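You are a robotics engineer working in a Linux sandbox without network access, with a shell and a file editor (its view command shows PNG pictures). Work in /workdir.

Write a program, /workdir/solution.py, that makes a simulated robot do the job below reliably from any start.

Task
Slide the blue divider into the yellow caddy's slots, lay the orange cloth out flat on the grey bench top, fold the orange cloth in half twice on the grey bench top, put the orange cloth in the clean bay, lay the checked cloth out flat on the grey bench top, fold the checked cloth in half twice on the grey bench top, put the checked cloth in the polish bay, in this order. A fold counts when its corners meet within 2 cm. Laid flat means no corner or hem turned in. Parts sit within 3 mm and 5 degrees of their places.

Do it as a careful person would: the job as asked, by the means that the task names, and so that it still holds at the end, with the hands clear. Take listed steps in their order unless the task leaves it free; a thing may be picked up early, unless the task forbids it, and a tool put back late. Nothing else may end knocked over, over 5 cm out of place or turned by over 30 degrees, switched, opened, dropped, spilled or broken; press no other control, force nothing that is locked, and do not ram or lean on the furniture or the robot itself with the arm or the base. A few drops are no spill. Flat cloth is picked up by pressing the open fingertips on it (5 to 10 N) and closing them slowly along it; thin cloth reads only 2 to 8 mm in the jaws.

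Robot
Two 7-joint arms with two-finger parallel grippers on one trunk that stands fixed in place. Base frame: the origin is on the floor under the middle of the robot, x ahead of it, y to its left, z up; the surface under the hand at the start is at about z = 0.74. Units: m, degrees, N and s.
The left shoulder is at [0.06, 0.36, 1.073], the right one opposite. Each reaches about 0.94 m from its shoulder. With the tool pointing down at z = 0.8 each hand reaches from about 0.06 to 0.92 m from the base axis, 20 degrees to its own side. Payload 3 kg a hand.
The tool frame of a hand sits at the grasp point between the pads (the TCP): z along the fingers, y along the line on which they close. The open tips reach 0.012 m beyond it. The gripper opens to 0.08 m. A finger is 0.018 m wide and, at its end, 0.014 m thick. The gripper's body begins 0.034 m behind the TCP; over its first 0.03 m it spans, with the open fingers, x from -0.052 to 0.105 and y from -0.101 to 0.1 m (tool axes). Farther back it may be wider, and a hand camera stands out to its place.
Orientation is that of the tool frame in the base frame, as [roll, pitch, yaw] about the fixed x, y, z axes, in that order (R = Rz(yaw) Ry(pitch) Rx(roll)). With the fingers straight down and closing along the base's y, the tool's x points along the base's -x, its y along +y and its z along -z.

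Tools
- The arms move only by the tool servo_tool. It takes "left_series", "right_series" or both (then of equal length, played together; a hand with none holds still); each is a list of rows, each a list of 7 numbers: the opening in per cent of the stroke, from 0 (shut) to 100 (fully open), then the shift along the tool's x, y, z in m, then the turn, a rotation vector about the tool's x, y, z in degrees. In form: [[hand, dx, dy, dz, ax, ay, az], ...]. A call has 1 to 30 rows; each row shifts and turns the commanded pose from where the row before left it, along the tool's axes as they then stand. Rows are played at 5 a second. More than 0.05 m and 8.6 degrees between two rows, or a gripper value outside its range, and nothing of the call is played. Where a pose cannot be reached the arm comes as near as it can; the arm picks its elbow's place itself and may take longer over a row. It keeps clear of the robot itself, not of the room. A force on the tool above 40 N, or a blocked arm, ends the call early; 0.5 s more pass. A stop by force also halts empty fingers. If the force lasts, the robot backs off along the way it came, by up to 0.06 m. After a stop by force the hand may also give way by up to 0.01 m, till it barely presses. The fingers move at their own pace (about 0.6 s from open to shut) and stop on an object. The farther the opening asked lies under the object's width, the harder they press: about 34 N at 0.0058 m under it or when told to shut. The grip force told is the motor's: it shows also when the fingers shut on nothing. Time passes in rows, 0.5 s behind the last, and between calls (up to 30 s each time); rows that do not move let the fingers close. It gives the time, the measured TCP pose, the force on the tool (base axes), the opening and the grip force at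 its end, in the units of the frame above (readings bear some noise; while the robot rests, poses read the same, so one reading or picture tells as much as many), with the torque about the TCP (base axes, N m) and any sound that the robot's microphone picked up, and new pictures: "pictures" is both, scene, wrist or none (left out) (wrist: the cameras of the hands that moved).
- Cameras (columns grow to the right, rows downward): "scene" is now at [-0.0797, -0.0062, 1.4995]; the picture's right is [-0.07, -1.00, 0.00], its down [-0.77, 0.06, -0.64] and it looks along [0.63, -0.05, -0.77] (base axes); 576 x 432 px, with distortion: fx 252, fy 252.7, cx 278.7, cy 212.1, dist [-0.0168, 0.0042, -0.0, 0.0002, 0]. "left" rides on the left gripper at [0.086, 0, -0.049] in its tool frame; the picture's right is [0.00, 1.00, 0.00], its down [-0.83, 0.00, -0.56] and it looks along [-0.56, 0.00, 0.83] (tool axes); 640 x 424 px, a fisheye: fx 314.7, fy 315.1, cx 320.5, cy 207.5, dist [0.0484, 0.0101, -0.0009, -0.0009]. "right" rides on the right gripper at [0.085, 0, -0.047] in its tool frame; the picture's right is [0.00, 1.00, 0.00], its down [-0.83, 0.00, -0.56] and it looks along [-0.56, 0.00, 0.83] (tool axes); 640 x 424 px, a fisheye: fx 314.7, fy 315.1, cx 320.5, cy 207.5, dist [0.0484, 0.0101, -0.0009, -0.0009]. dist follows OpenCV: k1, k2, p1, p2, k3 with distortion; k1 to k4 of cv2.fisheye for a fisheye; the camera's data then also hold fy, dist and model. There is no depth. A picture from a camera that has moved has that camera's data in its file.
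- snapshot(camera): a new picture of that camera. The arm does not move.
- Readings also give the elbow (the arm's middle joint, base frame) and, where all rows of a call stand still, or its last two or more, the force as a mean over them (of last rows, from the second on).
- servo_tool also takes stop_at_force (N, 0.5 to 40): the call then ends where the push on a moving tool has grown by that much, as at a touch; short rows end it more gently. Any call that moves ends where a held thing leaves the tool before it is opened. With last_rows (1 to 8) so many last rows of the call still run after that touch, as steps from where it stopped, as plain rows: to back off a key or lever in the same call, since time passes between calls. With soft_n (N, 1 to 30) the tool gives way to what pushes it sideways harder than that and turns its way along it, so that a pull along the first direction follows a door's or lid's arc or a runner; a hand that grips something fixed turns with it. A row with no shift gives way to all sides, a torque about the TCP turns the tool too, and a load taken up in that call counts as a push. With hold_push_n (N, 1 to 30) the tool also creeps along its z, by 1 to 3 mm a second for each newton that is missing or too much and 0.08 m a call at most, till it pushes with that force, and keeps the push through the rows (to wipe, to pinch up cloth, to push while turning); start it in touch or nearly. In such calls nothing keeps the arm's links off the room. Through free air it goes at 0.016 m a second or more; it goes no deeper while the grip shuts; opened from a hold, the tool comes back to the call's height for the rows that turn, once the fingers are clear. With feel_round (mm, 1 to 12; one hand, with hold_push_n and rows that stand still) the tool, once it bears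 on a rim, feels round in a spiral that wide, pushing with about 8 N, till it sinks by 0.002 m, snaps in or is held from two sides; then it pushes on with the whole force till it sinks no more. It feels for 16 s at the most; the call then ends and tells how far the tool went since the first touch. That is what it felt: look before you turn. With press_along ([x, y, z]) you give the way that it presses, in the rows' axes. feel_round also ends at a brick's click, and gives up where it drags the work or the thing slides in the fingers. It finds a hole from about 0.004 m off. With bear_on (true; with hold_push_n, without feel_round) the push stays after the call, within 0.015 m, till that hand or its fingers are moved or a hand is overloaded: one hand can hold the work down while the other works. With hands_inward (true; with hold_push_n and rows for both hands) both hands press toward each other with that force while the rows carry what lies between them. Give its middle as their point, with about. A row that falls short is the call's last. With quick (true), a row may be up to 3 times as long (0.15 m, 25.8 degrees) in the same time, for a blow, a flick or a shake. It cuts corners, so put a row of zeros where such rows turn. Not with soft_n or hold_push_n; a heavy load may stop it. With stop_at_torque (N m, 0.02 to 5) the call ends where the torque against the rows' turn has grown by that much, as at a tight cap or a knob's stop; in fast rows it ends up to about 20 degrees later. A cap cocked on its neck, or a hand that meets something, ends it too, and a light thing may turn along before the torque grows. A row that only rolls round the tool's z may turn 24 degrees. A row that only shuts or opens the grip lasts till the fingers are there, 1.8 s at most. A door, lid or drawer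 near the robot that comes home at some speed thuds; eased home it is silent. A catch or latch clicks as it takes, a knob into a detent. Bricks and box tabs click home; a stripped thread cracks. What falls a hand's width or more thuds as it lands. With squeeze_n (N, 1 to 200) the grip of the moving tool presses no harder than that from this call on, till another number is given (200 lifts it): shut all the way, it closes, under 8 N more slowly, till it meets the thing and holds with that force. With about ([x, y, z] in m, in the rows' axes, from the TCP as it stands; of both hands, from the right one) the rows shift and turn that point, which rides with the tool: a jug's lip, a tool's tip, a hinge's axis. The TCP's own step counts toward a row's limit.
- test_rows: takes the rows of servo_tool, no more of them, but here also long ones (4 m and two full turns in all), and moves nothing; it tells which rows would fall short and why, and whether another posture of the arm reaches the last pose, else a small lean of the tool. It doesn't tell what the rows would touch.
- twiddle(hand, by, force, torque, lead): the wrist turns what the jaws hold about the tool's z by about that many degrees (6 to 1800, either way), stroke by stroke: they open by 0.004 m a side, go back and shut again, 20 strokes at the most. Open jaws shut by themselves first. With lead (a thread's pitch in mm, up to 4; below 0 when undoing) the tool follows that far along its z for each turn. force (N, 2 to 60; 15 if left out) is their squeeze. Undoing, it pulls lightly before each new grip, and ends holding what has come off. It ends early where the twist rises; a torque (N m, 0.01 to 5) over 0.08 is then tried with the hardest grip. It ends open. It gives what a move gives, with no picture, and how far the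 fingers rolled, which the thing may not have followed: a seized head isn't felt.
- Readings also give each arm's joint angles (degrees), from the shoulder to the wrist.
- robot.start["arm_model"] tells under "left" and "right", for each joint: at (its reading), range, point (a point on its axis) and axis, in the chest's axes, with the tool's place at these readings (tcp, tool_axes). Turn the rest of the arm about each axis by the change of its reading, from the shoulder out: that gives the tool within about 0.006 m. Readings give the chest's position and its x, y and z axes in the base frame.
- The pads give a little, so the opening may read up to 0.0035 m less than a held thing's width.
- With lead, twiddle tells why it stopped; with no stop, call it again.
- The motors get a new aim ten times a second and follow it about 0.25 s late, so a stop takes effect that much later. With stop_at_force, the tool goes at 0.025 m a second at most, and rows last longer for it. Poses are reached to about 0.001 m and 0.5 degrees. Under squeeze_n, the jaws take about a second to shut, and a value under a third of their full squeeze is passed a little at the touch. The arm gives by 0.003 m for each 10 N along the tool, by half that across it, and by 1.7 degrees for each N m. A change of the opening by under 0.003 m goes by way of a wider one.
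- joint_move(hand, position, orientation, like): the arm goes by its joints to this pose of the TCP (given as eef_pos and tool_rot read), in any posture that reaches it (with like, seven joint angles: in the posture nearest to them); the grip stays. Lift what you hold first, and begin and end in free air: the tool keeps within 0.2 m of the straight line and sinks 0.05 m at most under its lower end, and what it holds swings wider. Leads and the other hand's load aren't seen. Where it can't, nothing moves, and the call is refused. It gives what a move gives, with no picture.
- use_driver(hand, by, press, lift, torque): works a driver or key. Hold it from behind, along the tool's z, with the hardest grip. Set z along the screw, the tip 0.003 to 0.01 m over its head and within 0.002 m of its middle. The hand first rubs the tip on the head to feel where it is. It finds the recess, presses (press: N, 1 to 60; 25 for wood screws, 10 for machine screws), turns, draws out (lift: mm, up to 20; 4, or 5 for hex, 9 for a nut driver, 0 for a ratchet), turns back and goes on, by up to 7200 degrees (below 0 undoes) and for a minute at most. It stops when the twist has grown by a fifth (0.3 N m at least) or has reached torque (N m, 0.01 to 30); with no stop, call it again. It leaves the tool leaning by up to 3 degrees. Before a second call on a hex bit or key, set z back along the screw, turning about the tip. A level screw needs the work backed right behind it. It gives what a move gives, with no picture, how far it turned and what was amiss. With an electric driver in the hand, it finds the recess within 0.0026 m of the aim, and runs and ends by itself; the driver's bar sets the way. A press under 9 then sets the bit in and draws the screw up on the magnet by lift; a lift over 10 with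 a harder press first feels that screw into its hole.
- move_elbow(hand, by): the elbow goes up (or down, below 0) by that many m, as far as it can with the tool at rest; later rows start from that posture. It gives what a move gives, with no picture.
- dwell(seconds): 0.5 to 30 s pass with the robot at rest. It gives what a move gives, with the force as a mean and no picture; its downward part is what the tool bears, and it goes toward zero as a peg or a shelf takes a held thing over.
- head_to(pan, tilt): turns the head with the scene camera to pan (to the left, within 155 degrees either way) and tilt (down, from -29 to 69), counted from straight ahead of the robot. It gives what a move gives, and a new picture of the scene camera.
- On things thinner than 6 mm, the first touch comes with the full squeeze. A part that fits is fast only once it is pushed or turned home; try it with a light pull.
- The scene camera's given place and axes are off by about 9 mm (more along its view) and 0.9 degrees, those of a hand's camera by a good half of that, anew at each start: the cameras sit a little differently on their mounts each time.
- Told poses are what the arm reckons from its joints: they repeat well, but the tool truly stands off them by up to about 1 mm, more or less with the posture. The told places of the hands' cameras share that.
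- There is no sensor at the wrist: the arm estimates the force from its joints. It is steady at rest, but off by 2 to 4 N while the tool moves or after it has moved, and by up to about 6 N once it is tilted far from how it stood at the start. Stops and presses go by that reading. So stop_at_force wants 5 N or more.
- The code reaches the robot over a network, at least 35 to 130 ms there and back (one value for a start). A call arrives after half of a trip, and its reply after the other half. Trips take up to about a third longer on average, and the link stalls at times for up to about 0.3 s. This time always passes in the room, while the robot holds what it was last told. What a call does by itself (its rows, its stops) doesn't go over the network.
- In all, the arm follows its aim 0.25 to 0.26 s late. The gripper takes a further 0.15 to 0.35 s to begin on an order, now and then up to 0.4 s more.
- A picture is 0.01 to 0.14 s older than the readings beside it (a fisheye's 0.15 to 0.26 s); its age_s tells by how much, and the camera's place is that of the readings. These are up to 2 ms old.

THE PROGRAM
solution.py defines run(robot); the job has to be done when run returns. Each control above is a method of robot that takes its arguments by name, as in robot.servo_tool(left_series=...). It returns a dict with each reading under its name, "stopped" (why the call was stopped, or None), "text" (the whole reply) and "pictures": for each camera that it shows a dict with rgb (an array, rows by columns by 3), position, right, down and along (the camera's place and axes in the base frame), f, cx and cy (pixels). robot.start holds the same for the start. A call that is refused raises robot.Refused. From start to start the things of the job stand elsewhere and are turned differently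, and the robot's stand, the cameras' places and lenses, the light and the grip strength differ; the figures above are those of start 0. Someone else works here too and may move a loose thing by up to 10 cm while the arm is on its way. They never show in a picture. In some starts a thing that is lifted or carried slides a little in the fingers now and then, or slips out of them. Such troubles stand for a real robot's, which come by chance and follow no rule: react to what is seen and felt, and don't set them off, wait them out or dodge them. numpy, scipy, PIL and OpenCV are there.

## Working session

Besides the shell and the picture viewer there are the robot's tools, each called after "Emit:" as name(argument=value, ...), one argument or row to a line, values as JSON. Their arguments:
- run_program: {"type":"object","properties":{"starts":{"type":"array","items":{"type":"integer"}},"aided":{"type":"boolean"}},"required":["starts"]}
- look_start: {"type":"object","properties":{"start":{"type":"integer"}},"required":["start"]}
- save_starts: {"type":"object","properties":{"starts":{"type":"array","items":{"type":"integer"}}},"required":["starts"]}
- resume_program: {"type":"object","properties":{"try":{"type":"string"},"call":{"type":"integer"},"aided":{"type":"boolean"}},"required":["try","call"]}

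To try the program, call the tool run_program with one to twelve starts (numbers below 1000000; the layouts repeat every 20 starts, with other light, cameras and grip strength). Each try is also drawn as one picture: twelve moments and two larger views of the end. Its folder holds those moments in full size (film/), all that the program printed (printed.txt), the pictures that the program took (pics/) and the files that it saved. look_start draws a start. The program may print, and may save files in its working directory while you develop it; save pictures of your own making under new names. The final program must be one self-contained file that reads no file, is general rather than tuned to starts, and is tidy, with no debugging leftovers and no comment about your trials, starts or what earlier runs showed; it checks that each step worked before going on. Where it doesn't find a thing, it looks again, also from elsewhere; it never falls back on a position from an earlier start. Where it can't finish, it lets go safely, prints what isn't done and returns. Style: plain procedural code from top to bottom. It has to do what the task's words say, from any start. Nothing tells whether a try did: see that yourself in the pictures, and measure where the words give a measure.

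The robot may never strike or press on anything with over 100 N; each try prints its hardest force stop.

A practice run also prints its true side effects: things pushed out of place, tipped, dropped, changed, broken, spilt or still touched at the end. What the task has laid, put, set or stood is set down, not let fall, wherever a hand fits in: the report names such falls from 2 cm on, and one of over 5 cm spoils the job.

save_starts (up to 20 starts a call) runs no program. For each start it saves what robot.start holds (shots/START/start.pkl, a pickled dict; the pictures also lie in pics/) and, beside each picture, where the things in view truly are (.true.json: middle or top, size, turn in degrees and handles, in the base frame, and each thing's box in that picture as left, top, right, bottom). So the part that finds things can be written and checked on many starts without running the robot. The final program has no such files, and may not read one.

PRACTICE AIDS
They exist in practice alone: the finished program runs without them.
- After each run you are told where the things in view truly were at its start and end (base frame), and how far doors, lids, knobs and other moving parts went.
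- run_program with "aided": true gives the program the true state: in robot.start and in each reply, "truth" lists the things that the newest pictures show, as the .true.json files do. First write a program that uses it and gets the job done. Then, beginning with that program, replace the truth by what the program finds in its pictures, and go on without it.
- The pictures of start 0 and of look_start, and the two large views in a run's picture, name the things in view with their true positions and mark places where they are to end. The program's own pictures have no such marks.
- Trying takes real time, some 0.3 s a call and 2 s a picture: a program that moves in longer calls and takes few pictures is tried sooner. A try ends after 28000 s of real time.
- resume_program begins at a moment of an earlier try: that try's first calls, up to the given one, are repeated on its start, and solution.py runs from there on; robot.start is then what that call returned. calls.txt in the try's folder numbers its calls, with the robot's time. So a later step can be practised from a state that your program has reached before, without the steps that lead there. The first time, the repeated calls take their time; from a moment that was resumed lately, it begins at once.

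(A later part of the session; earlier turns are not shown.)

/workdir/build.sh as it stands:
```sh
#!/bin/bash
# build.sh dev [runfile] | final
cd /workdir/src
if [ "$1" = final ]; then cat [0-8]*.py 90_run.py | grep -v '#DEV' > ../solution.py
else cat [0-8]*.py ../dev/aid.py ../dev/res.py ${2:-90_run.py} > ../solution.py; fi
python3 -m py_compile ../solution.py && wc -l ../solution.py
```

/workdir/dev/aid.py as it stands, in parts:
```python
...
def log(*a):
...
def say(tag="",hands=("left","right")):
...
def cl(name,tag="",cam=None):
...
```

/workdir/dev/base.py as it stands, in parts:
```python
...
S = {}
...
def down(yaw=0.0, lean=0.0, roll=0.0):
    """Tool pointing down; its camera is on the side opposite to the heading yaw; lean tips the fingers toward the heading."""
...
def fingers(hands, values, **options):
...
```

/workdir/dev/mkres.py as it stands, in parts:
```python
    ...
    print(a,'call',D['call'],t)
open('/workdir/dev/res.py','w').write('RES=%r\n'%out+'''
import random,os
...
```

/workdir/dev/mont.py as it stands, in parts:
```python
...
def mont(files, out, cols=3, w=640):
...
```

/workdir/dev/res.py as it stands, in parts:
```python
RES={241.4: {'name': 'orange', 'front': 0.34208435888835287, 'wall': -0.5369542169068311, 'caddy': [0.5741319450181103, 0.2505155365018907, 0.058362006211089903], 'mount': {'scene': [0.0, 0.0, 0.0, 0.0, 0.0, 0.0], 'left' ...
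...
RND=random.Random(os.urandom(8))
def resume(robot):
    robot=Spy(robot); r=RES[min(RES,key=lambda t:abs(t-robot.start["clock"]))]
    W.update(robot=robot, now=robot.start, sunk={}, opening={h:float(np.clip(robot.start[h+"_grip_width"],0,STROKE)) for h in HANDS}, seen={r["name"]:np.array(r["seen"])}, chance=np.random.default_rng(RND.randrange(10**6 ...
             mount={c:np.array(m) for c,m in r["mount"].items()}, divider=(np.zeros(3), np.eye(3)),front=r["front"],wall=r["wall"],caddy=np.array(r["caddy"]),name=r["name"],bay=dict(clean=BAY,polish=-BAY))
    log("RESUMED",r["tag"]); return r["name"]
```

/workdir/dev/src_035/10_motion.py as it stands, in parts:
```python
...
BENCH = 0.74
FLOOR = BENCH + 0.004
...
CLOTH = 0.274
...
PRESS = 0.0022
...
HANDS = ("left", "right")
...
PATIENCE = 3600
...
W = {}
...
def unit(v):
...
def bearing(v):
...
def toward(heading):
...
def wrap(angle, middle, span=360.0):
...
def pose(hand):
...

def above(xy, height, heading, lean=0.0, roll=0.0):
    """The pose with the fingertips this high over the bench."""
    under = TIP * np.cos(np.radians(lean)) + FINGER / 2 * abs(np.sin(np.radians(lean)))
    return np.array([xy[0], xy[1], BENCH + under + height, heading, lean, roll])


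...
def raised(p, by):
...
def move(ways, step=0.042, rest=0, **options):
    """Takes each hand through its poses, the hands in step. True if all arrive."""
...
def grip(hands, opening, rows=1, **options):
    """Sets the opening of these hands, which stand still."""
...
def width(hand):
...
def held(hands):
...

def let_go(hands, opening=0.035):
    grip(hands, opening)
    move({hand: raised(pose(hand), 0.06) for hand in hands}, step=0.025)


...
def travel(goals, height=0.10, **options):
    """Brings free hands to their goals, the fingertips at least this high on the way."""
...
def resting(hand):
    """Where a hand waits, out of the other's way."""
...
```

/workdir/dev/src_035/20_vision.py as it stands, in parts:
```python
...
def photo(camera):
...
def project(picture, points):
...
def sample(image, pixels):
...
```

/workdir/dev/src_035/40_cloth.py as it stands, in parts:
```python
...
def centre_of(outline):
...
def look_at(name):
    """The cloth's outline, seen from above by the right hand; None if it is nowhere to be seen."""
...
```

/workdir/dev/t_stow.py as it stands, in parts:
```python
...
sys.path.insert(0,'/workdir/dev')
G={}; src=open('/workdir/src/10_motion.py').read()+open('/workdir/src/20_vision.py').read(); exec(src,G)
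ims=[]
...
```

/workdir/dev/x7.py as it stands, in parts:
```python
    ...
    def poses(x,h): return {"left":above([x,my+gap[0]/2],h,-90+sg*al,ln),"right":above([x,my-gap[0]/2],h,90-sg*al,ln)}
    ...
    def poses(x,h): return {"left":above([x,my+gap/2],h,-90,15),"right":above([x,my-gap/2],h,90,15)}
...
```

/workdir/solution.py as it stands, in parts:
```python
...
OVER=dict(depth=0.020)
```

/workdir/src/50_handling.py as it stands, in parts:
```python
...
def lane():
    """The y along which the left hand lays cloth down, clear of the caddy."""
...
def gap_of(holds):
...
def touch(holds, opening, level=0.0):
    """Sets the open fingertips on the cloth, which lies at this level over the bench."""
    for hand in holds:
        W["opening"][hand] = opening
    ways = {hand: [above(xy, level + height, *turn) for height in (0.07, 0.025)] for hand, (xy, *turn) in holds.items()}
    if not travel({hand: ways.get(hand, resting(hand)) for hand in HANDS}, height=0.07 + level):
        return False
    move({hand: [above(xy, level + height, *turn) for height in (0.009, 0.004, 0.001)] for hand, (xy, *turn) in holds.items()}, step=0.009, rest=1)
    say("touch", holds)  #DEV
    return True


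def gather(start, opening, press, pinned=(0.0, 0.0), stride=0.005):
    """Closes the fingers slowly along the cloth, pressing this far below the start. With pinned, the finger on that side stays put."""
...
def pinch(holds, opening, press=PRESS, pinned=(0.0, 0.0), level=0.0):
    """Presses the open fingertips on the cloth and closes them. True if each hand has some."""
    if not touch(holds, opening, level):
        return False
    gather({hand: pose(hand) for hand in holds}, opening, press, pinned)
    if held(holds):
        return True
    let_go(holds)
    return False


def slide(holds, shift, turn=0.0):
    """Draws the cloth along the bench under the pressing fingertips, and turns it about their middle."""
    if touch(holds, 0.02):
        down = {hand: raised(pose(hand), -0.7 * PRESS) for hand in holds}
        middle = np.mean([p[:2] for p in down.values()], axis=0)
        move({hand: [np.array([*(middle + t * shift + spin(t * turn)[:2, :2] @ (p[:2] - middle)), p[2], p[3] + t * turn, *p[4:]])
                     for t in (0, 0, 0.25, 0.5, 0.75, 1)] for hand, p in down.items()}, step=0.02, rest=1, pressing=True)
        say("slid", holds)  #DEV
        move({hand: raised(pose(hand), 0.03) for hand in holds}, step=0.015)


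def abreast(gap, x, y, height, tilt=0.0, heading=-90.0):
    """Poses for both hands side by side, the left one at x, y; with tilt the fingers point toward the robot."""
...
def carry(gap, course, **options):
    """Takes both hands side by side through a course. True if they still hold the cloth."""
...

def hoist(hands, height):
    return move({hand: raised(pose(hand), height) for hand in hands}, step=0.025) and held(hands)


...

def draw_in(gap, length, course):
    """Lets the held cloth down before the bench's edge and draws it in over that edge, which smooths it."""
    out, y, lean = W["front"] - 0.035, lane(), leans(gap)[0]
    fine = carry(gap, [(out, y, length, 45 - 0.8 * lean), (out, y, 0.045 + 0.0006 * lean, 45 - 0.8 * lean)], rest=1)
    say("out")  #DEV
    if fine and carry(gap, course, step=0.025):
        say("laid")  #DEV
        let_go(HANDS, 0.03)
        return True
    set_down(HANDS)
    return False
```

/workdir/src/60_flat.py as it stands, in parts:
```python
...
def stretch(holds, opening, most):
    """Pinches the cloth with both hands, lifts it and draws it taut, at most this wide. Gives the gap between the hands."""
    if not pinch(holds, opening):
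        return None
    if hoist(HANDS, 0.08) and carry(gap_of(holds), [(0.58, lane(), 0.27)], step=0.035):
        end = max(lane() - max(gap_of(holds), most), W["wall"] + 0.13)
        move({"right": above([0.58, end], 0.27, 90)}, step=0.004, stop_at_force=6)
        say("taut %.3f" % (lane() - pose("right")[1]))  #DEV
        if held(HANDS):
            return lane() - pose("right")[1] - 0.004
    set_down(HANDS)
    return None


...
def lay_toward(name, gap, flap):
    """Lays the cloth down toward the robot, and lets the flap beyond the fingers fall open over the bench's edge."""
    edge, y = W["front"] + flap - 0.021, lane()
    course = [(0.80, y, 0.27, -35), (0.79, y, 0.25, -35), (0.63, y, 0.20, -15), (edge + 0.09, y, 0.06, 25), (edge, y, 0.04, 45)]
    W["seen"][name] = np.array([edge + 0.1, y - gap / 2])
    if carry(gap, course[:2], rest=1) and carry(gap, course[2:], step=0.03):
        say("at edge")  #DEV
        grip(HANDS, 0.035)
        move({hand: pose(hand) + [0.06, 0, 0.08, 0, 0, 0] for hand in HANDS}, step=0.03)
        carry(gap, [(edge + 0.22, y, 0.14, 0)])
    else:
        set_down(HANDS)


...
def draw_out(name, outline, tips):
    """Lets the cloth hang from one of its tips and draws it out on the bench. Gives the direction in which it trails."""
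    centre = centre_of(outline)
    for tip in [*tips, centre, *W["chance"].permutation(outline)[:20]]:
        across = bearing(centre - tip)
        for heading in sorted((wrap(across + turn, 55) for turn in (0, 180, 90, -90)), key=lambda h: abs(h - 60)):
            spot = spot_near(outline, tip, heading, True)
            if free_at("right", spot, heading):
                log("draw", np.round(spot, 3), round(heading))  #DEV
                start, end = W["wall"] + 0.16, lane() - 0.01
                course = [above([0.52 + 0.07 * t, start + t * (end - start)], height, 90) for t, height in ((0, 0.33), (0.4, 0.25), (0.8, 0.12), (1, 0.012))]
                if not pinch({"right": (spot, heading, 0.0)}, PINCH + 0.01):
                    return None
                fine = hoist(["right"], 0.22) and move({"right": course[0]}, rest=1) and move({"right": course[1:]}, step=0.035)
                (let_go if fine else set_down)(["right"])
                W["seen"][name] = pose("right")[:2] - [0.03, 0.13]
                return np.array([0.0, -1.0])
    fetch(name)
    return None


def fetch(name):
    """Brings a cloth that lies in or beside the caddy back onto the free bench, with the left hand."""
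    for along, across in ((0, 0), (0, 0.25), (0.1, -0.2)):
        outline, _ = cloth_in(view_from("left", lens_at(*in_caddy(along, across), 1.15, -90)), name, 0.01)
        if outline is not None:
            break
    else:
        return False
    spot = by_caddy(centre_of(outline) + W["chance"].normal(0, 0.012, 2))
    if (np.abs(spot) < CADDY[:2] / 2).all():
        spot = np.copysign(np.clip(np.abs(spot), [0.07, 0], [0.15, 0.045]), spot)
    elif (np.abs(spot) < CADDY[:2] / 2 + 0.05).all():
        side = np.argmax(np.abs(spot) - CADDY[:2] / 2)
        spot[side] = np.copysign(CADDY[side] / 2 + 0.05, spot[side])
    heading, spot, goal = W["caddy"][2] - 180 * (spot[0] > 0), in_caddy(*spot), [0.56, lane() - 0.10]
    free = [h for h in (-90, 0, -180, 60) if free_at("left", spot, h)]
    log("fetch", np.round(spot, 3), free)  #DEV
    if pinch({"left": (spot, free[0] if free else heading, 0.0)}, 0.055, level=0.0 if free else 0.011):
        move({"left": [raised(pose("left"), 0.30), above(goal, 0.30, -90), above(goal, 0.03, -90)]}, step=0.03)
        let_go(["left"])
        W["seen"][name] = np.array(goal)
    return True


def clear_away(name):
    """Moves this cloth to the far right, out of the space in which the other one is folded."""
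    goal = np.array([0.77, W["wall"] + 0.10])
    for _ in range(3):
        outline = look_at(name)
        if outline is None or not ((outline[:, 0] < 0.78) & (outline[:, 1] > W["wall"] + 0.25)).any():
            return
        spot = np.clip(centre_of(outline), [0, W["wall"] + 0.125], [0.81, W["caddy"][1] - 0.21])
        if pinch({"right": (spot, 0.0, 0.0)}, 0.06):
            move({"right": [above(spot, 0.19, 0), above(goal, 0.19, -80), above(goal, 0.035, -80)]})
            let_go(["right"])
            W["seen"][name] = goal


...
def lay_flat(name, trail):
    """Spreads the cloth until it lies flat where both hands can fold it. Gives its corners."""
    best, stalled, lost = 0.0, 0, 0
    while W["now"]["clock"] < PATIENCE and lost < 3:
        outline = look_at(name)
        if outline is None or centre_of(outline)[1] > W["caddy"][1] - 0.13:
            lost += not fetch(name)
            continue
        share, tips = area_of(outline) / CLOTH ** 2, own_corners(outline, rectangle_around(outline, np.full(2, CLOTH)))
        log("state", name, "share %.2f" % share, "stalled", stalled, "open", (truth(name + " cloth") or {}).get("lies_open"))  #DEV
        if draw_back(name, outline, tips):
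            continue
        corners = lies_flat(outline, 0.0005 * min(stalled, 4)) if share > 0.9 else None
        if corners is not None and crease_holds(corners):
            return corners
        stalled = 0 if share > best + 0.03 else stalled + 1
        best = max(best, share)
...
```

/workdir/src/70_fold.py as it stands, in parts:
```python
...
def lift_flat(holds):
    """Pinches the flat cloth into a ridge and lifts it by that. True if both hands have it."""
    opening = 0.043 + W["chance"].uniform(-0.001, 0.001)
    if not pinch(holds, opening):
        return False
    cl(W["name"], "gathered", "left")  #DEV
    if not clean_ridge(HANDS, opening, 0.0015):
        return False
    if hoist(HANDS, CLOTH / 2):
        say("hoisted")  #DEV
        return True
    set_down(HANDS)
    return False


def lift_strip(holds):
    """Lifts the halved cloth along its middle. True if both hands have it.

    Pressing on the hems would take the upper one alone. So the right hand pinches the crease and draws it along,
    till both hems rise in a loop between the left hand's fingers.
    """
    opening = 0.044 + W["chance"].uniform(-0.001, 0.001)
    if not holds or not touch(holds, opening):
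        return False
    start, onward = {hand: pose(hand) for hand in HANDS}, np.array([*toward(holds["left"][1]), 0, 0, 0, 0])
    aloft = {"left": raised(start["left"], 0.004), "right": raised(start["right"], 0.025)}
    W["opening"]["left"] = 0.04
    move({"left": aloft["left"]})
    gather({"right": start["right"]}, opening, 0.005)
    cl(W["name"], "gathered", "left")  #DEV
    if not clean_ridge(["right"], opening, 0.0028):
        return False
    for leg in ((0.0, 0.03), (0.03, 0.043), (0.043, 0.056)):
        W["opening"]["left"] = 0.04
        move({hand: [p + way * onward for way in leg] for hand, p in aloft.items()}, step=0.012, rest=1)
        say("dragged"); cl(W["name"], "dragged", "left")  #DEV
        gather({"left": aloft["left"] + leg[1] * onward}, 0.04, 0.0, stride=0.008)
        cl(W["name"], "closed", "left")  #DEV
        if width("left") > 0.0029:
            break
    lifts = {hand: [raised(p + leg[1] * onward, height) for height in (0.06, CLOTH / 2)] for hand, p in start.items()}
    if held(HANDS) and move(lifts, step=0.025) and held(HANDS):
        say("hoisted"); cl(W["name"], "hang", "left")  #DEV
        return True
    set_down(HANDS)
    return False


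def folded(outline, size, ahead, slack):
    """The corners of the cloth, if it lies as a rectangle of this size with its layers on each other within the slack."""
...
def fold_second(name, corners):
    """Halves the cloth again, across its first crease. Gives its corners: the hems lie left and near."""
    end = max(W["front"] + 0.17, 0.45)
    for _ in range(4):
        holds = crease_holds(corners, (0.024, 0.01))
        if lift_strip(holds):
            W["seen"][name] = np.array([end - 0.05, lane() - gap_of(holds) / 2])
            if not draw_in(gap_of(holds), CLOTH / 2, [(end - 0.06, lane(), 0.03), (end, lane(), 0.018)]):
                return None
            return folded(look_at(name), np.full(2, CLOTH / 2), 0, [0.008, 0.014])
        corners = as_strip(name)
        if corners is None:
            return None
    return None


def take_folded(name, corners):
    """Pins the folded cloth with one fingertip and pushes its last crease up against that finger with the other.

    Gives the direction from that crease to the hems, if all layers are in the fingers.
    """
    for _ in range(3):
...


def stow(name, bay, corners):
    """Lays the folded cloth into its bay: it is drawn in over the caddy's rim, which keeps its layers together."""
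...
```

```bash
cd /workdir; cat > dev/t_f5.py <<'E'
# fold 2: hang lengths against the result, with wrist crops (gathered, dragged, closed, hang)
import sys,re,glob,json,cv2,numpy as np
def C(l): return np.array(json.loads(re.search(r'(\[\[.*?\]\])',l).group(1)),float)
rows=[]
for f in sorted(glob.glob('/workdir/runs/%s_start*/log.txt'%sys.argv[1])):
    d=f[:-8]; L=open(f).read().split('\n'); st=d[-3:]
    calls=[l.split() for l in open(d+'/calls.txt')]; snaps=[int(c[0]) for c in calls if 'snapshot' in c]
    pics=sorted(p for p in glob.glob(d+'/pics/*.png') if not p.split('/')[-1].startswith('000'))
    mode=False
    for i,l in enumerate(L):
        if l.startswith('FOLD_'): mode='SECOND' in l; ev={}
        if not mode: continue
        if l.strip().startswith('seen'): last=C(l)
        if l.startswith('touch'): ev={'strip':last}
        for tag in ('gathered','dragged','closed','hang'):
            if l.strip().startswith(tag+' ') and '[[' in l:
                ev[tag]=(int(re.search(r'#(\d+)',L[i-1]).group(1))+1,re.findall(r' w([\d.]+)',L[i-1]),C(l),L[i-1])
        if l.startswith('FOLDED') and 'hang' in ev:
            c=ev['strip']; far=np.argsort(-c[:,0])[:2]; near=np.argsort(-c[:,0])[2:]; top=lambda ix:ix[np.argsort(-c[ix,2])]
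            far,near=top(far),top(near); o=[near[0],near[1],far[1],far[0]]
            z=float(re.search(r'L \[[^,]*,[^,]*,([^\]]*)',ev['hang'][3]).group(1))*1000
            mx=float(re.search(r'PAIRS \[(.*)\]',l).group(1).split()[-1]); e=last[o]
            print(st,'R',ev['gathered'][1],'L',ev['closed'][1],'hang',np.round(z-ev['hang'][2][o,2]),'u',np.round(np.median(e[:,0])-e[:,0]),'max',mx)
            T=[]
            for tag in ('dragged','closed','hang'):
                im=cv2.imread(pics[snaps.index(ev[tag][0])]); im=np.clip(im*(115/np.median(im)),0,255).astype(np.uint8)
                im=cv2.resize(im[235:375,240:400][::-1,::-1],None,fx=1.6,fy=1.6,interpolation=cv2.INTER_CUBIC); cv2.putText(im,'%s %d'%(st,mx),(5,215),0,0.6,(255,255,255),2); T.append(im)
            rows.append((mx,np.hstack(T))); ev={}; mode=False
rows=[r for _,r in sorted(rows,key=lambda r:-r[0])]
lo,hi=map(int,sys.argv[2:4]); rows=rows[lo:hi]
if len(rows)%2: rows.append(rows[0]*0)
cv2.imwrite('/workdir/view/m.png',np.vstack([np.hstack(rows[i:i+2]) for i in range(0,len(rows),2)]))
E
python3 dev/t_f5.py 045 1 15
```

```text
112 R ['3.5'] L ['4.4'] hang [121. 129. 126. 119.] u [-2.  5.  2. -7.] max 12.0
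112 R ['3.7'] L ['4.8'] hang [120. 124. 126. 111.] u [ -1.   1.   1. -12.] max 16.0
113 R ['3.8'] L ['3.4'] hang [122. 139. 142. 124.] u [-15.   4.  11.  -4.] max 30.0
113 R ['3.4'] L ['4.9'] hang [117. 127. 113. 127.] u [ -2.   4. -12.   2.] max 20.0
114 R ['3.3'] L ['3.7'] hang [122. 121. 129. 128.] u [-2.  0.  3.  0.] max 24.0
116 R ['5.4'] L ['4.6'] hang [126. 122. 130. 130.] u [-6. -2.  2.  2.] max 11.0
117 R ['3.1'] L ['4.5'] hang [117. 126. 124. 120.] u [-12.   2.   0.  -0.] max 13.0
117 R ['3.4'] L ['3.9'] hang [128. 127. 108. 114.] u [  5.   4. -17.  -4.] max 26.0
118 R ['3.7'] L ['4.3'] hang [124. 117. 125. 127.] u [  2. -11.  -1.   1.] max 16.0
119 R ['3.4'] L ['4.2'] hang [123. 123. 130. 132.] u [-10.  -0.   2.   0.] max 13.0
119 R ['3.3'] L ['4.2'] hang [126. 115. 122. 130.] u [ 0. -8. -0.  4.] max 16.0
121 R ['3.4'] L ['4.1'] hang [122. 128. 127. 118.] u [ -2.   2.   2. -10.] max 13.0
121 R ['3.1'] L ['3.8'] hang [125. 121. 127. 129.] u [-4. -0.  2.  0.] max 17.0
122 R ['3.2'] L ['4.0'] hang [123. 122. 129. 129.] u [ 2. -8. -2.  2.] max 10.0
123 R ['3.2'] L ['4.0'] hang [128. 126. 122. 116.] u [ 6. -0.  0. -8.] max 14.0
```

View /workdir/view/m.png

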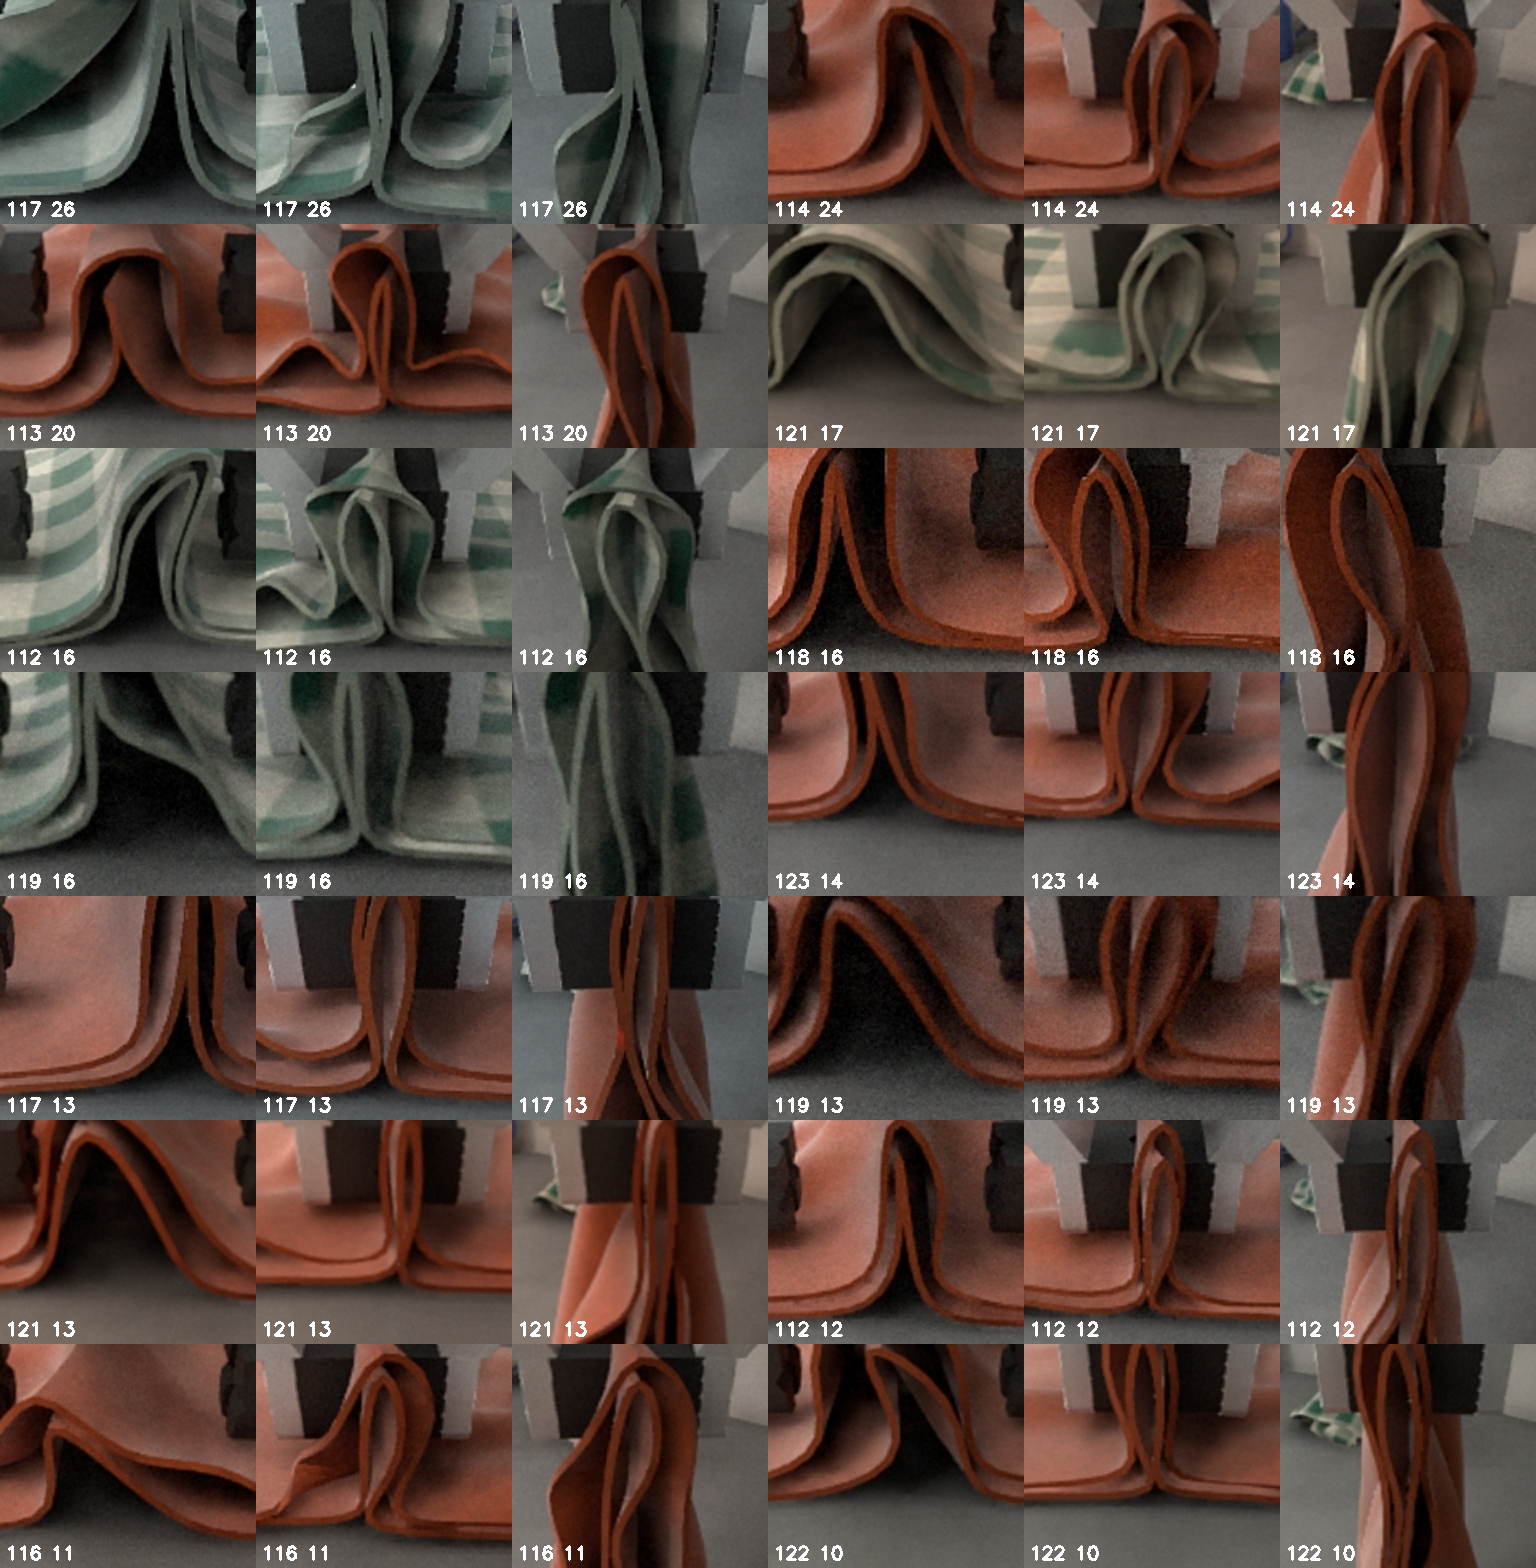

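```bash
cd /workdir; grep -n -E "laid|look0[4-7]|pinch|taut|out #" runs/045_start115/log.txt | sed -E 's/elb.*//' | cut -c1-150 | head -20; python3 - <<'E'
import glob,sys
sys.path.insert(0,'/workdir/dev')
from mont import mont
d='/workdir/runs/045_start115'
calls=[l.split() for l in open(d+'/calls.txt')]; snaps=[int(c[0]) for c in calls if 'snapshot' in c]
pics=sorted(p for p in glob.glob(d+'/pics/*.png') if not p.split('/')[-1].startswith('000'))
sel=[p for s,p in zip(snaps,pics) if 84<=s<=100][:4]; print([s for s in snaps if 70<=s<=100])
mont(sel,'/workdir/view/m.png',2,640)
E
tail -12 runs/044_start111/calls.txt; grep -E "hoisted|out #|laid" runs/044_start111/log.txt | cut -c1-140
```

```text
21:pinch #44 t=71(235) | R [0.7387, -0.2974, 0.7567] F[-0.1, 0.7, 10.9] w6.4 
32:look04 #62 t=106(351) 
38:pinch #67 t=121(426) | L [0.5574, -0.2477, 0.7569] F[-1.1, -0.6, 8.7] w3.6 | R [0.579, -0.3788, 0.7541] F[-1.9, -0.8, 5.9] w2.0 
39:taut 0.194 #70 t=129(486) | L [0.5792, -0.0584, 1.0256] F[1.0, -3.8, 0.1] w3.2 | R [0.5816, -0.2474, 1.0216] F[0.5, 2.3, -0.7] w2.0 
40:out #71 t=132(512) | L [0.3119, -0.0537, 0.8014] F[-0.6, -8.4, 2.8] w3.2 | R [0.3126, -0.2437, 0.8] F[0.1, 8.1, -0.9] w2.0 
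41:laid #72 t=136(540) | L [0.6895, -0.0545, 0.7623] F[-3.4, -3.2, 5.7] w3.2 | R [0.6891, -0.242, 0.7617] F[-0.8, 2.3, 0.7] w2.0 
42:look05 #76 t=143(569) 
47:pinch #79 t=156(621) | L [0.4921, -0.0195, 0.7544] F[-1.1, 0.1, 9.3] w2.4 | R [0.471, -0.2166, 0.7541] F[-1.3, -0.8, 8.9] w3.6 
48:taut 0.214 #82 t=162(653) | L [0.5783, -0.0573, 1.0241] F[-1.3, -4.7, 0.7] w2.4 | R [0.5799, -0.2681, 1.0227] F[-0.2, 2.9, 0.6] w3.6 
49:out #83 t=165(682) | L [0.3125, -0.0529, 0.7971] F[-0.3, -5.6, 1.8] w2.4 | R [0.3117, -0.2633, 0.7968] F[-0.2, 2.4, -1.2] w3.2 
50:laid #84 t=169(716) | L [0.6897, -0.0552, 0.761] F[-0.6, -1.6, 1.8] w2.4 | R [0.6907, -0.2643, 0.7629] F[-2.6, 0.7, 2.7] w3.6 
51:look06 #90 t=176(762) 
55:look07 #103 t=199(890) 
[76, 88, 90, 92, 94, 99]
122 257.8 s servo_tool
123 257.9 s snapshot
124 259.3 s servo_tool
125 259.4 s snapshot
126 260.8 s servo_tool
127 260.9 s snapshot
128 264.2 s servo_tool
129 266.6 s servo_tool
130 267.8 s servo_tool
131 268.9 s servo_tool
132 271.9 s servo_tool
133 272.0 s snapshot
hoisted #11 t=261(100) | L [0.513, -0.1246, 0.8934] F[-0.1, 0.5, -1.1] w3.7 | R [0.5708, -0.2057, 0.892] F[-0.9, 0.4, -0.4] w3.3 elb 0.20 [3
out #13 t=264(130) | L [0.3056, -0.0051, 0.8081] F[-0.4, -2.7, 0.0] w3.7 | R [0.307, -0.1036, 0.8089] F[-0.2, 0.5, 0.3] w3.3 elb 0.24 [15, 1
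laid #14 t=267(150) | L [0.5127, -0.0051, 0.771] F[0.0, -0.5, 0.2] w3.7 | R [0.5119, -0.1033, 0.7721] F[-2.0, -0.1, 0.6] w3.3 elb 0.26 [17, 
```

View /workdir/view/m.png

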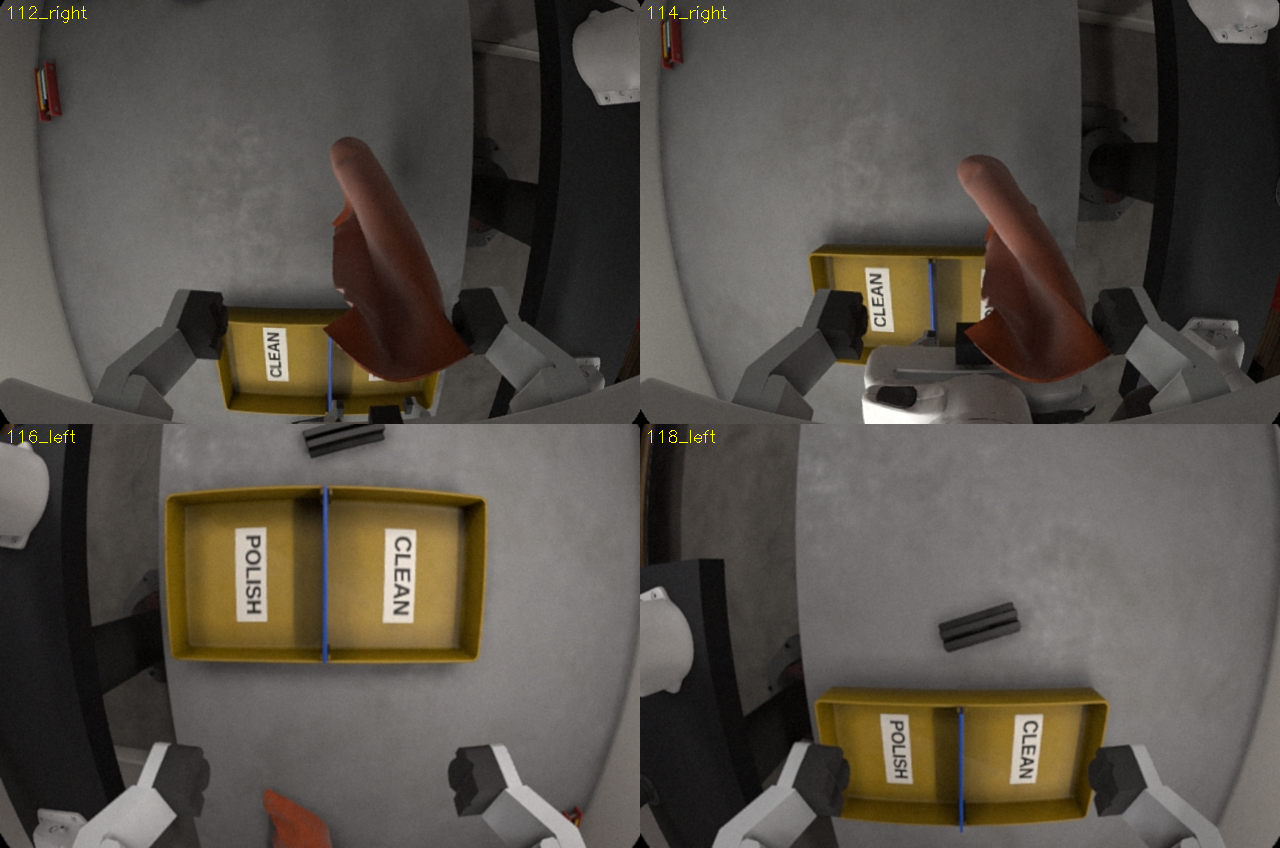

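```bash
cd /workdir; cat dev/tools.py | head -40; python3 - <<'E'
import re
p='/workdir/src/70_fold.py'; s=open(p).read()
s=s.replace('''def take_folded(name, corners):''','''def crease_near(edge, inward):
    """Where the folded cloth begins near this point of its edge, as it shows between the left hand's fingers."""
    picture, across = photo("left"), np.arange(-0.011, 0.012, 0.00025)
    points = edge + np.linspace(-0.018, 0.018, 37)[:, None, None] * toward(bearing(inward) + 90) + across[:, None] * inward
    colour = sample(picture["rgb"], project(picture, np.insert(points, 2, BENCH + 0.004, axis=2))).mean(0)
    tint = colour / colour.sum(1, keepdims=True)
    change = np.linalg.norm(tint - np.median(tint[:12], axis=0), axis=1)
    foot = np.argmax(change > max(0.012, 0.12 * change.max()))
    return edge + across[np.argmax(change > 0.5 * change[foot:foot + 10].max())] * inward


def take_folded(name, corners):''')
open(p,'w').write(s)
E
./build.sh dev >/dev/null; cat > dev/t_cr.py <<'E'
import sys,glob,json,re,cv2,numpy as np,pickle,os
os.chdir('/tmp'); sys.path.insert(0,'/workdir'); import solution as S
def load(p):
    j=json.load(open(p[:-4]+'.json')); j={k:np.array(v) if isinstance(v,list) else v for k,v in j.items()}
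    j['rgb']=cv2.imread(p)[:,:,::-1].copy(); j['name']='left'; return j
for r,key in ((48,266.2),(50,266.2),(46,266.2),(49,266.2),(47,266.2)):
    d=glob.glob('/workdir/runs/%03d_*'%r)[0]; L=open(d+'/log.txt').read()
    c=np.array(json.loads(re.search(r'TRY .*?(\[\[.*\]\])',L).group(1))); p=np.array(json.loads(re.search(r'touch #.*?L (\[.*?\])',L).group(1)))
    pic=load(sorted(glob.glob(d+'/pics/*_left.png'))[0]); S.photo=lambda cam:pic
    inward=S.unit(c[3]-c[0]); edge=c[0]+0.043*S.unit(c[1]-c[0]); out=[]
    for key in (241.4,266.2):
        S.W['mount']={k:np.array(v) for k,v in S.RES[key]['mount'].items()}
        e=S.crease_near(edge,inward); out.append('shift %.1f depth %.1f'%(1000*(e-edge)@inward,1000*((p[:2]-e)@inward+0.018)))
    print(r,re.search(r"'depth': ([\d.]+)",L).group(1),out)
E
python3 dev/t_cr.py
```

```text
import glob, json, os, numpy as np, cv2
from base import *
def rundir(n):
    a=str(n).split(":"); return glob.glob("/workdir/runs/%03d_start%s"%(int(a[0]),a[1] if len(a)>1 else "*"))[0]
def load(f):
    cam=json.load(open(f[:-4]+'.json'))
    for k in ('position','right','down','along','dist'): cam[k]=np.array(cam[k],float)
    cam['rgb']=cv2.imread(f)[:,:,::-1].copy()
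    return cam
def pic(n,i): return load(glob.glob(rundir(n)+f'/pics/{i:03d}_*.png')[0])
def top(cam,x0,x1,y0,y1,z=0.742,res=0.001,marks=()):
    xs=np.arange(x1,x0,-res); ys=np.arange(y1,y0,-res)
    P=np.stack(np.broadcast_arrays(xs[:,None],ys[None,:],z),-1)
    uv=project(cam,P).astype(np.float32)
    im=cv2.remap(cam['rgb'][:,:,::-1].copy(),uv[...,0],uv[...,1],cv2.INTER_CUBIC)
    for i,m in enumerate(marks):
        q=on_level(cam,project(cam,np.array(m)),z) if len(m)==3 else m
        c=(int((y1-q[1])/res),int((x1-q[0])/res))
        cv2.circle(im,c,3,(0,255,255),1); cv2.putText(im,str(i),(c[0]+4,c[1]-4),0,0.5,(0,255,255),1)
    return im
def gain(im,g=1.5): return np.clip(im.astype(float)*g,0,255).astype(np.uint8)
48 0.017 ['shift 3.8 depth 12.5', 'shift 6.0 depth 10.3']
50 0.02 ['shift 3.5 depth 15.8', 'shift 5.2 depth 14.1']
46 0.023 ['shift 2.8 depth 19.9', 'shift 4.0 depth 18.6']
49 0.026 ['shift 3.0 depth 22.9', 'shift 3.5 depth 22.4']
47 0.03 ['shift 2.5 depth 27.4', 'shift 2.5 depth 27.4']
```

```bash
cd /workdir; cp -r src dev/src_045; python3 - <<'E'
def sub(p,a,b):
    p='/workdir/'+p; s=open(p).read(); assert s.count(a)==1,(p,a,s.count(a)); open(p,'w').write(s.replace(a,b))
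sub('src/10_motion.py','''def let_go(hands, opening=0.035):
    grip(hands, opening)
    move({hand: raised(pose(hand), 0.06) for hand in hands}, step=0.025)''','''def let_go(hands, opening=0.035, away=(0, 0, 0.06)):
    grip(hands, opening)
    move({hand: pose(hand) + [*away, 0, 0, 0] for hand in hands}, step=0.025)''')
sub('src/60_flat.py','''        grip(HANDS, 0.035)
        move({hand: pose(hand) + [0.06, 0, 0.08, 0, 0, 0] for hand in HANDS}, step=0.03)
''','''        let_go(HANDS, 0.035, (0.06, 0, 0.08))
''')
sub('src/50_handling.py','def draw_in(gap, length, course):','def draw_in(gap, length, course, away=(0, 0, 0.06)):')
sub('src/50_handling.py','let_go(HANDS, 0.03)','let_go(HANDS, 0.03, away)')
sub('src/50_handling.py','''    ways = {hand: [above(xy, level + height, *turn) for height in (0.07, 0.025)] for hand, (xy, *turn) in holds.items()}
    if not travel({hand: ways.get(hand, resting(hand)) for hand in HANDS}, height=0.07 + level):
        return False
    move({hand: [above(xy, level + height, *turn) for height in (0.009, 0.004, 0.001)] for hand, (xy, *turn) in holds.items()}, step=0.009, rest=1)
    say("touch", holds)  #DEV
    return True
''','''    for spare in (0, 3, 6):
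        ways = {hand: [above(xy, level + height, heading, min(lean + spare, 20), *roll) for height in (0.07, 0.025, 0.009, 0.004, 0.001)]
                for hand, (xy, heading, lean, *roll) in holds.items()}
        if travel({hand: ways[hand][:2] if hand in ways else resting(hand) for hand in HANDS}, height=0.07 + level):
            move({hand: way[2:] for hand, way in ways.items()}, step=0.009, rest=1)
            say("touch", holds)  #DEV
            return True
        if W["now"]["stopped"]:
            break
    return False
''')
sub('src/50_handling.py','''    """Sets the open fingertips on the cloth, which lies at this level over the bench."""''','''    """Sets the open fingertips on the cloth, which lies at this level over the bench. Arms in each other's way lean farther apart."""''')
sub('src/50_handling.py','''def hoist(hands, height):
    return move({hand: raised(pose(hand), height) for hand in hands}, step=0.025) and held(hands)''','''def hoist(starts, *heights):
    """Lifts the hands to these heights over their starts; two hands lean a little apart as they rise."""
    apart = np.array([0, 0, 0, 0, 4 * (len(starts) - 1), 0])
    return move({hand: [raised(p, height) + apart for height in heights] for hand, p in starts.items()}, step=0.025) and held(starts)''')
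sub('src/60_flat.py','hoist(HANDS, 0.08)','hoist(poses(HANDS), 0.08)')
sub('src/60_flat.py','hoist(["right"], 0.22)','hoist(poses(["right"]), 0.22)')
sub('src/70_fold.py','hoist(HANDS, CLOTH / 2)','hoist(poses(HANDS), CLOTH / 2)')
sub('src/70_fold.py','''    lifts = {hand: [raised(p + leg[1] * onward, height) for height in (0.06, CLOTH / 2)] for hand, p in start.items()}
    if held(HANDS) and move(lifts, step=0.025) and held(HANDS):''','''    if held(HANDS) and hoist({hand: p + leg[1] * onward for hand, p in start.items()}, 0.06, CLOTH / 2):''')
sub('src/70_fold.py','start, onward = {hand: pose(hand) for hand in HANDS},','start, onward = poses(HANDS),')
sub('src/50_handling.py','gather({hand: pose(hand) for hand in holds}, opening','gather(poses(holds), opening')
sub('src/10_motion.py','''def above(xy,''','''def poses(hands):
    return {hand: pose(hand) for hand in hands}


def above(xy,''')
sub('src/50_handling.py','''                     for t in (0, 0, 0.25, 0.5, 0.75, 1)] for hand, p in down.items()}, step=0.02,''','''                     for t in np.linspace(-0.06, 1, 18).clip(0) ** 1.7] for hand, p in down.items()}, step=0.03,''')
sub('src/60_flat.py','level=0.0 if free else 0.011','level=0.0 if free else FLOOR - BENCH')
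sub('src/60_flat.py','''def clear_away(name):''','''def shed(hand, other):
    """Frees a cloth that may be caught on this hand's open fingers: the other hand pins what trails from it."""
    log("shed", hand)  #DEV
    low = abreast(0.11, 0.58, lane(), 0.0)
    start = np.array([*low[other][:2], *raised(low[hand], 0.3)[2:]])
    if travel({other: resting(other), hand: [start, raised(low[hand], 0.05)]}, height=0.3):
        W["opening"][other] = 0.02
        if travel({other: raised(low[other], 0.03)}, height=0.05):
            move({other: raised(low[other], -PRESS)}, step=0.008, rest=1)
            say("pinned")  #DEV
            move({hand: raised(low[hand], 0.22)}, step=0.02)
            say("pulled")  #DEV
        let_go([other])


def clear_away(name):''')
sub('src/60_flat.py','''    best, stalled, lost = 0.0, 0, 0
    while W["now"]["clock"] < PATIENCE and lost < 3:
        outline = look_at(name)
        if outline is None or centre_of(outline)[1] > W["caddy"][1] - 0.13:
            lost += not fetch(name)
            continue
''','''    best, stalled, astray = 0.0, 0, 0
    while W["now"]["clock"] < PATIENCE and astray < 9:
        outline = look_at(name)
        if outline is None or centre_of(outline)[1] > W["caddy"][1] - 0.13:
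            astray += 1
            if astray % 3 == 2:
                shed("right", "left")
                shed("left", "right")
            else:
                fetch(name)
            continue
''')
sub('src/60_flat.py','''            break
    else:
        return False
    spot = by_caddy''','''            break
    else:
        return
    spot = by_caddy''')
sub('src/60_flat.py','''        W["seen"][name] = np.array(goal)
    return True
''','''        W["seen"][name] = np.array(goal)
''')
sub('src/70_fold.py','''            if not draw_in(gap_of(holds), CLOTH / 2, [(end - 0.06, lane(), 0.03), (end, lane(), 0.018)]):''','''            if not draw_in(gap_of(holds), CLOTH / 2, [(end - 0.06, lane(), 0.04, 33), (end, lane(), 0.028, 33)], (0.05, 0, 0.04)):''')
sub('src/70_fold.py','''    for _ in range(3):
        inward, depth, opening = unit(corners[3] - corners[0]), 0.03, 0.036
        heading = wrap(bearing(inward) - 90, -90, 180)
        spot = corners[0] + 0.043 * unit(corners[1] - corners[0]) + (depth - opening / 2) * inward
        if pinch({"left": (spot, heading, 0.0, 1.5 * toward(heading + 90) @ inward)}, opening, 0.003, inward):
            cl(name, "edge", "left")  #DEV
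            if 0.003 < width("left") < 0.0075:
                return inward
            let_go(["left"])
''','''    for depth in (0.022, 0.024, 0.023):
        along, opening = unit(corners[1] - corners[0]), 0.036
        heading, edge = bearing(along), corners[0] + 0.043 * along
        inward = toward(heading - 90)
        W["opening"]["left"] = opening
        travel({"left": above(edge, 0.025, heading), "right": resting("right")}, height=0.07, rest=2)
        spot = crease_near(edge, inward) + (depth - opening / 2) * inward
        log("crease shift %.1f" % (1000 * ((spot - edge) @ inward - depth + opening / 2)))  #DEV
        if pinch({"left": (spot, heading, 0.0, -1.5)}, opening, 0.003, inward):
            cl(name, "edge", "left")  #DEV
            if 0.0032 < width("left") < 0.0075:
                return inward
            let_go(["left"])
''')
sub('dev/res.py','r=RES[min(RES,key=lambda t:abs(t-robot.start["clock"]))]','r=RES[key or min(RES,key=lambda t:abs(t-robot.start["clock"]))]')
sub('dev/res.py','def resume(robot):','def resume(robot,key=None):')
E
cat dev/mkres.py; cat > dev/x28.py <<'E'
def run(robot):
    name=resume(robot,241.4); W["opening"].update(left=0.0,right=0.0)
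    gap=pose("left")[1]-pose("right")[1]; end=max(W["front"]+0.17,0.45); t,h=OVER.get("tilt",33),OVER.get("h",0.028)
    carry(gap,[(end-0.06,lane(),h+0.012,t),(end,lane(),h,t)],step=0.025); say("laid"); cl(name,"held","left")
    let_go(HANDS,0.03,(0.05,0,0.04) if t else (0,0,0.06)); W["seen"][name]=np.array([end-0.05,lane()-0.05])
    corners=folded(look_at(name),np.full(2,CLOTH/2),0,[0.008,0.014])
    if OVER.get("stow"): stow(name,"clean",corners)
E
dev/b.sh x28 "stow=1"; python3 dev/lint.py | tail
```

```text
# embeds W of earlier looks (RUN:START:LOOK) so that resumed tries can go on
import sys,pickle,numpy as np,re
out={}
for a in sys.argv[1:]:
    r,s,k,*o=a.split(':'); d='/workdir/runs/%03d_start%s/'%(int(r),s)
    D=pickle.load(open(d+'top%02d.pkl'%int(k),'rb')); w=D['W']
    D['call']+=int(o[0]) if o else 0
    t=float([l for l in open(d+'calls.txt') if l.split()[0]==str(D['call'])][0].split()[1])
    out[t]=dict(name=D['name'],front=float(w['front']),wall=float(w['wall']),caddy=w['caddy'].tolist(),mount={c:m.tolist() for c,m in w['mount'].items()},seen=((D['outline'].min(0)+D['outline'].max(0))/2).tolist(),tag=a)
    print(a,'call',D['call'],t)
open('/workdir/dev/res.py','w').write('RES=%r\n'%out+'''
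import random,os
RND=random.Random(os.urandom(8))
def resume(robot):
    robot=Spy(robot); r=RES[min(RES,key=lambda t:abs(t-robot.start["clock"]))]
    W.update(robot=robot, now=robot.start, sunk={}, opening={h:float(np.clip(robot.start[h+"_grip_width"],0,STROKE)) for h in HANDS}, seen={r["name"]:np.array(r["seen"])}, chance=np.random.default_rng(RND.randrange(10**6)),
             mount={c:np.array(m) for c,m in r["mount"].items()}, divider=(np.zeros(3), np.eye(3)),front=r["front"],wall=r["wall"],caddy=np.array(r["caddy"]),name=r["name"],bay=dict(clean=BAY,polish=-BAY))
    log("RESUMED",r["tag"]); return r["name"]
''')
built
shadow pairs in best_holds
unused ['clear_away', 'fit_divider', 'put_away', 'run', 'start_no', 'survey']
dups []
```

Emit:
resume_program(
  try="044_start111",
  call=128,
  aided=true,
)

```text
start 111: the program ran to its end; ended at 311 s after 28 calls; force stops 0; side effects: none; picture: runs/051_start111/film.png
truly, at the start (base frame, m): blue divider middle [0.551, 0.437, 0.78], turned -94.0 degrees; orange cloth middle [0.512, -0.271, 0.758], its own corners [[0.489, -0.289, 0.741], [0.45, -0.206, 0.741], [0.538, -0.183, 0.741], [0.585, -0.351, 0.741]], 30% lying open; grey bench top top [0.745, 0.295, 0.74], turned 90.0 degrees; clean bay top [0.67, 0.25, 0.744], turned -180.0 degrees; checked cloth middle [0.738, -0.255, 0.757], its own corners [[0.794, -0.303, 0.744], [0.783, -0.192, 0.743], [0.73, -0.143, 0.744], [0.703, -0.316, 0.745]], 27% lying open; polish bay top [0.48, 0.25, 0.744], turned -180.0 degrees; yellow wiper caddy middle [0.575, 0.25, 0.767], turned -180.0 degrees; divider rest middle [0.551, 0.437, 0.751], turned -94.0 degrees
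truly, at the end (base frame, m): blue divider middle [0.574, 0.249, 0.778], turned -180.0 degrees; orange cloth middle [0.426, -0.036, 0.744], its own corners [[0.389, 0.047, 0.741], [0.362, 0.027, 0.741], [0.356, 0.025, 0.746], [0.354, 0.023, 0.746]], 28% lying open; clean bay top [0.67, 0.25, 0.744], turned -180.0 degrees; checked cloth middle [0.77, -0.423, 0.758], its own corners [[0.725, -0.461, 0.742], [0.77, -0.379, 0.749], [0.819, -0.42, 0.741], [0.715, -0.387, 0.741]], 19% lying open; polish bay top [0.48, 0.25, 0.744], turned -180.0 degrees; yellow wiper caddy middle [0.575, 0.25, 0.767], turned -180.0 degrees; divider rest middle [0.551, 0.437, 0.751], turned -94.0 degrees
```

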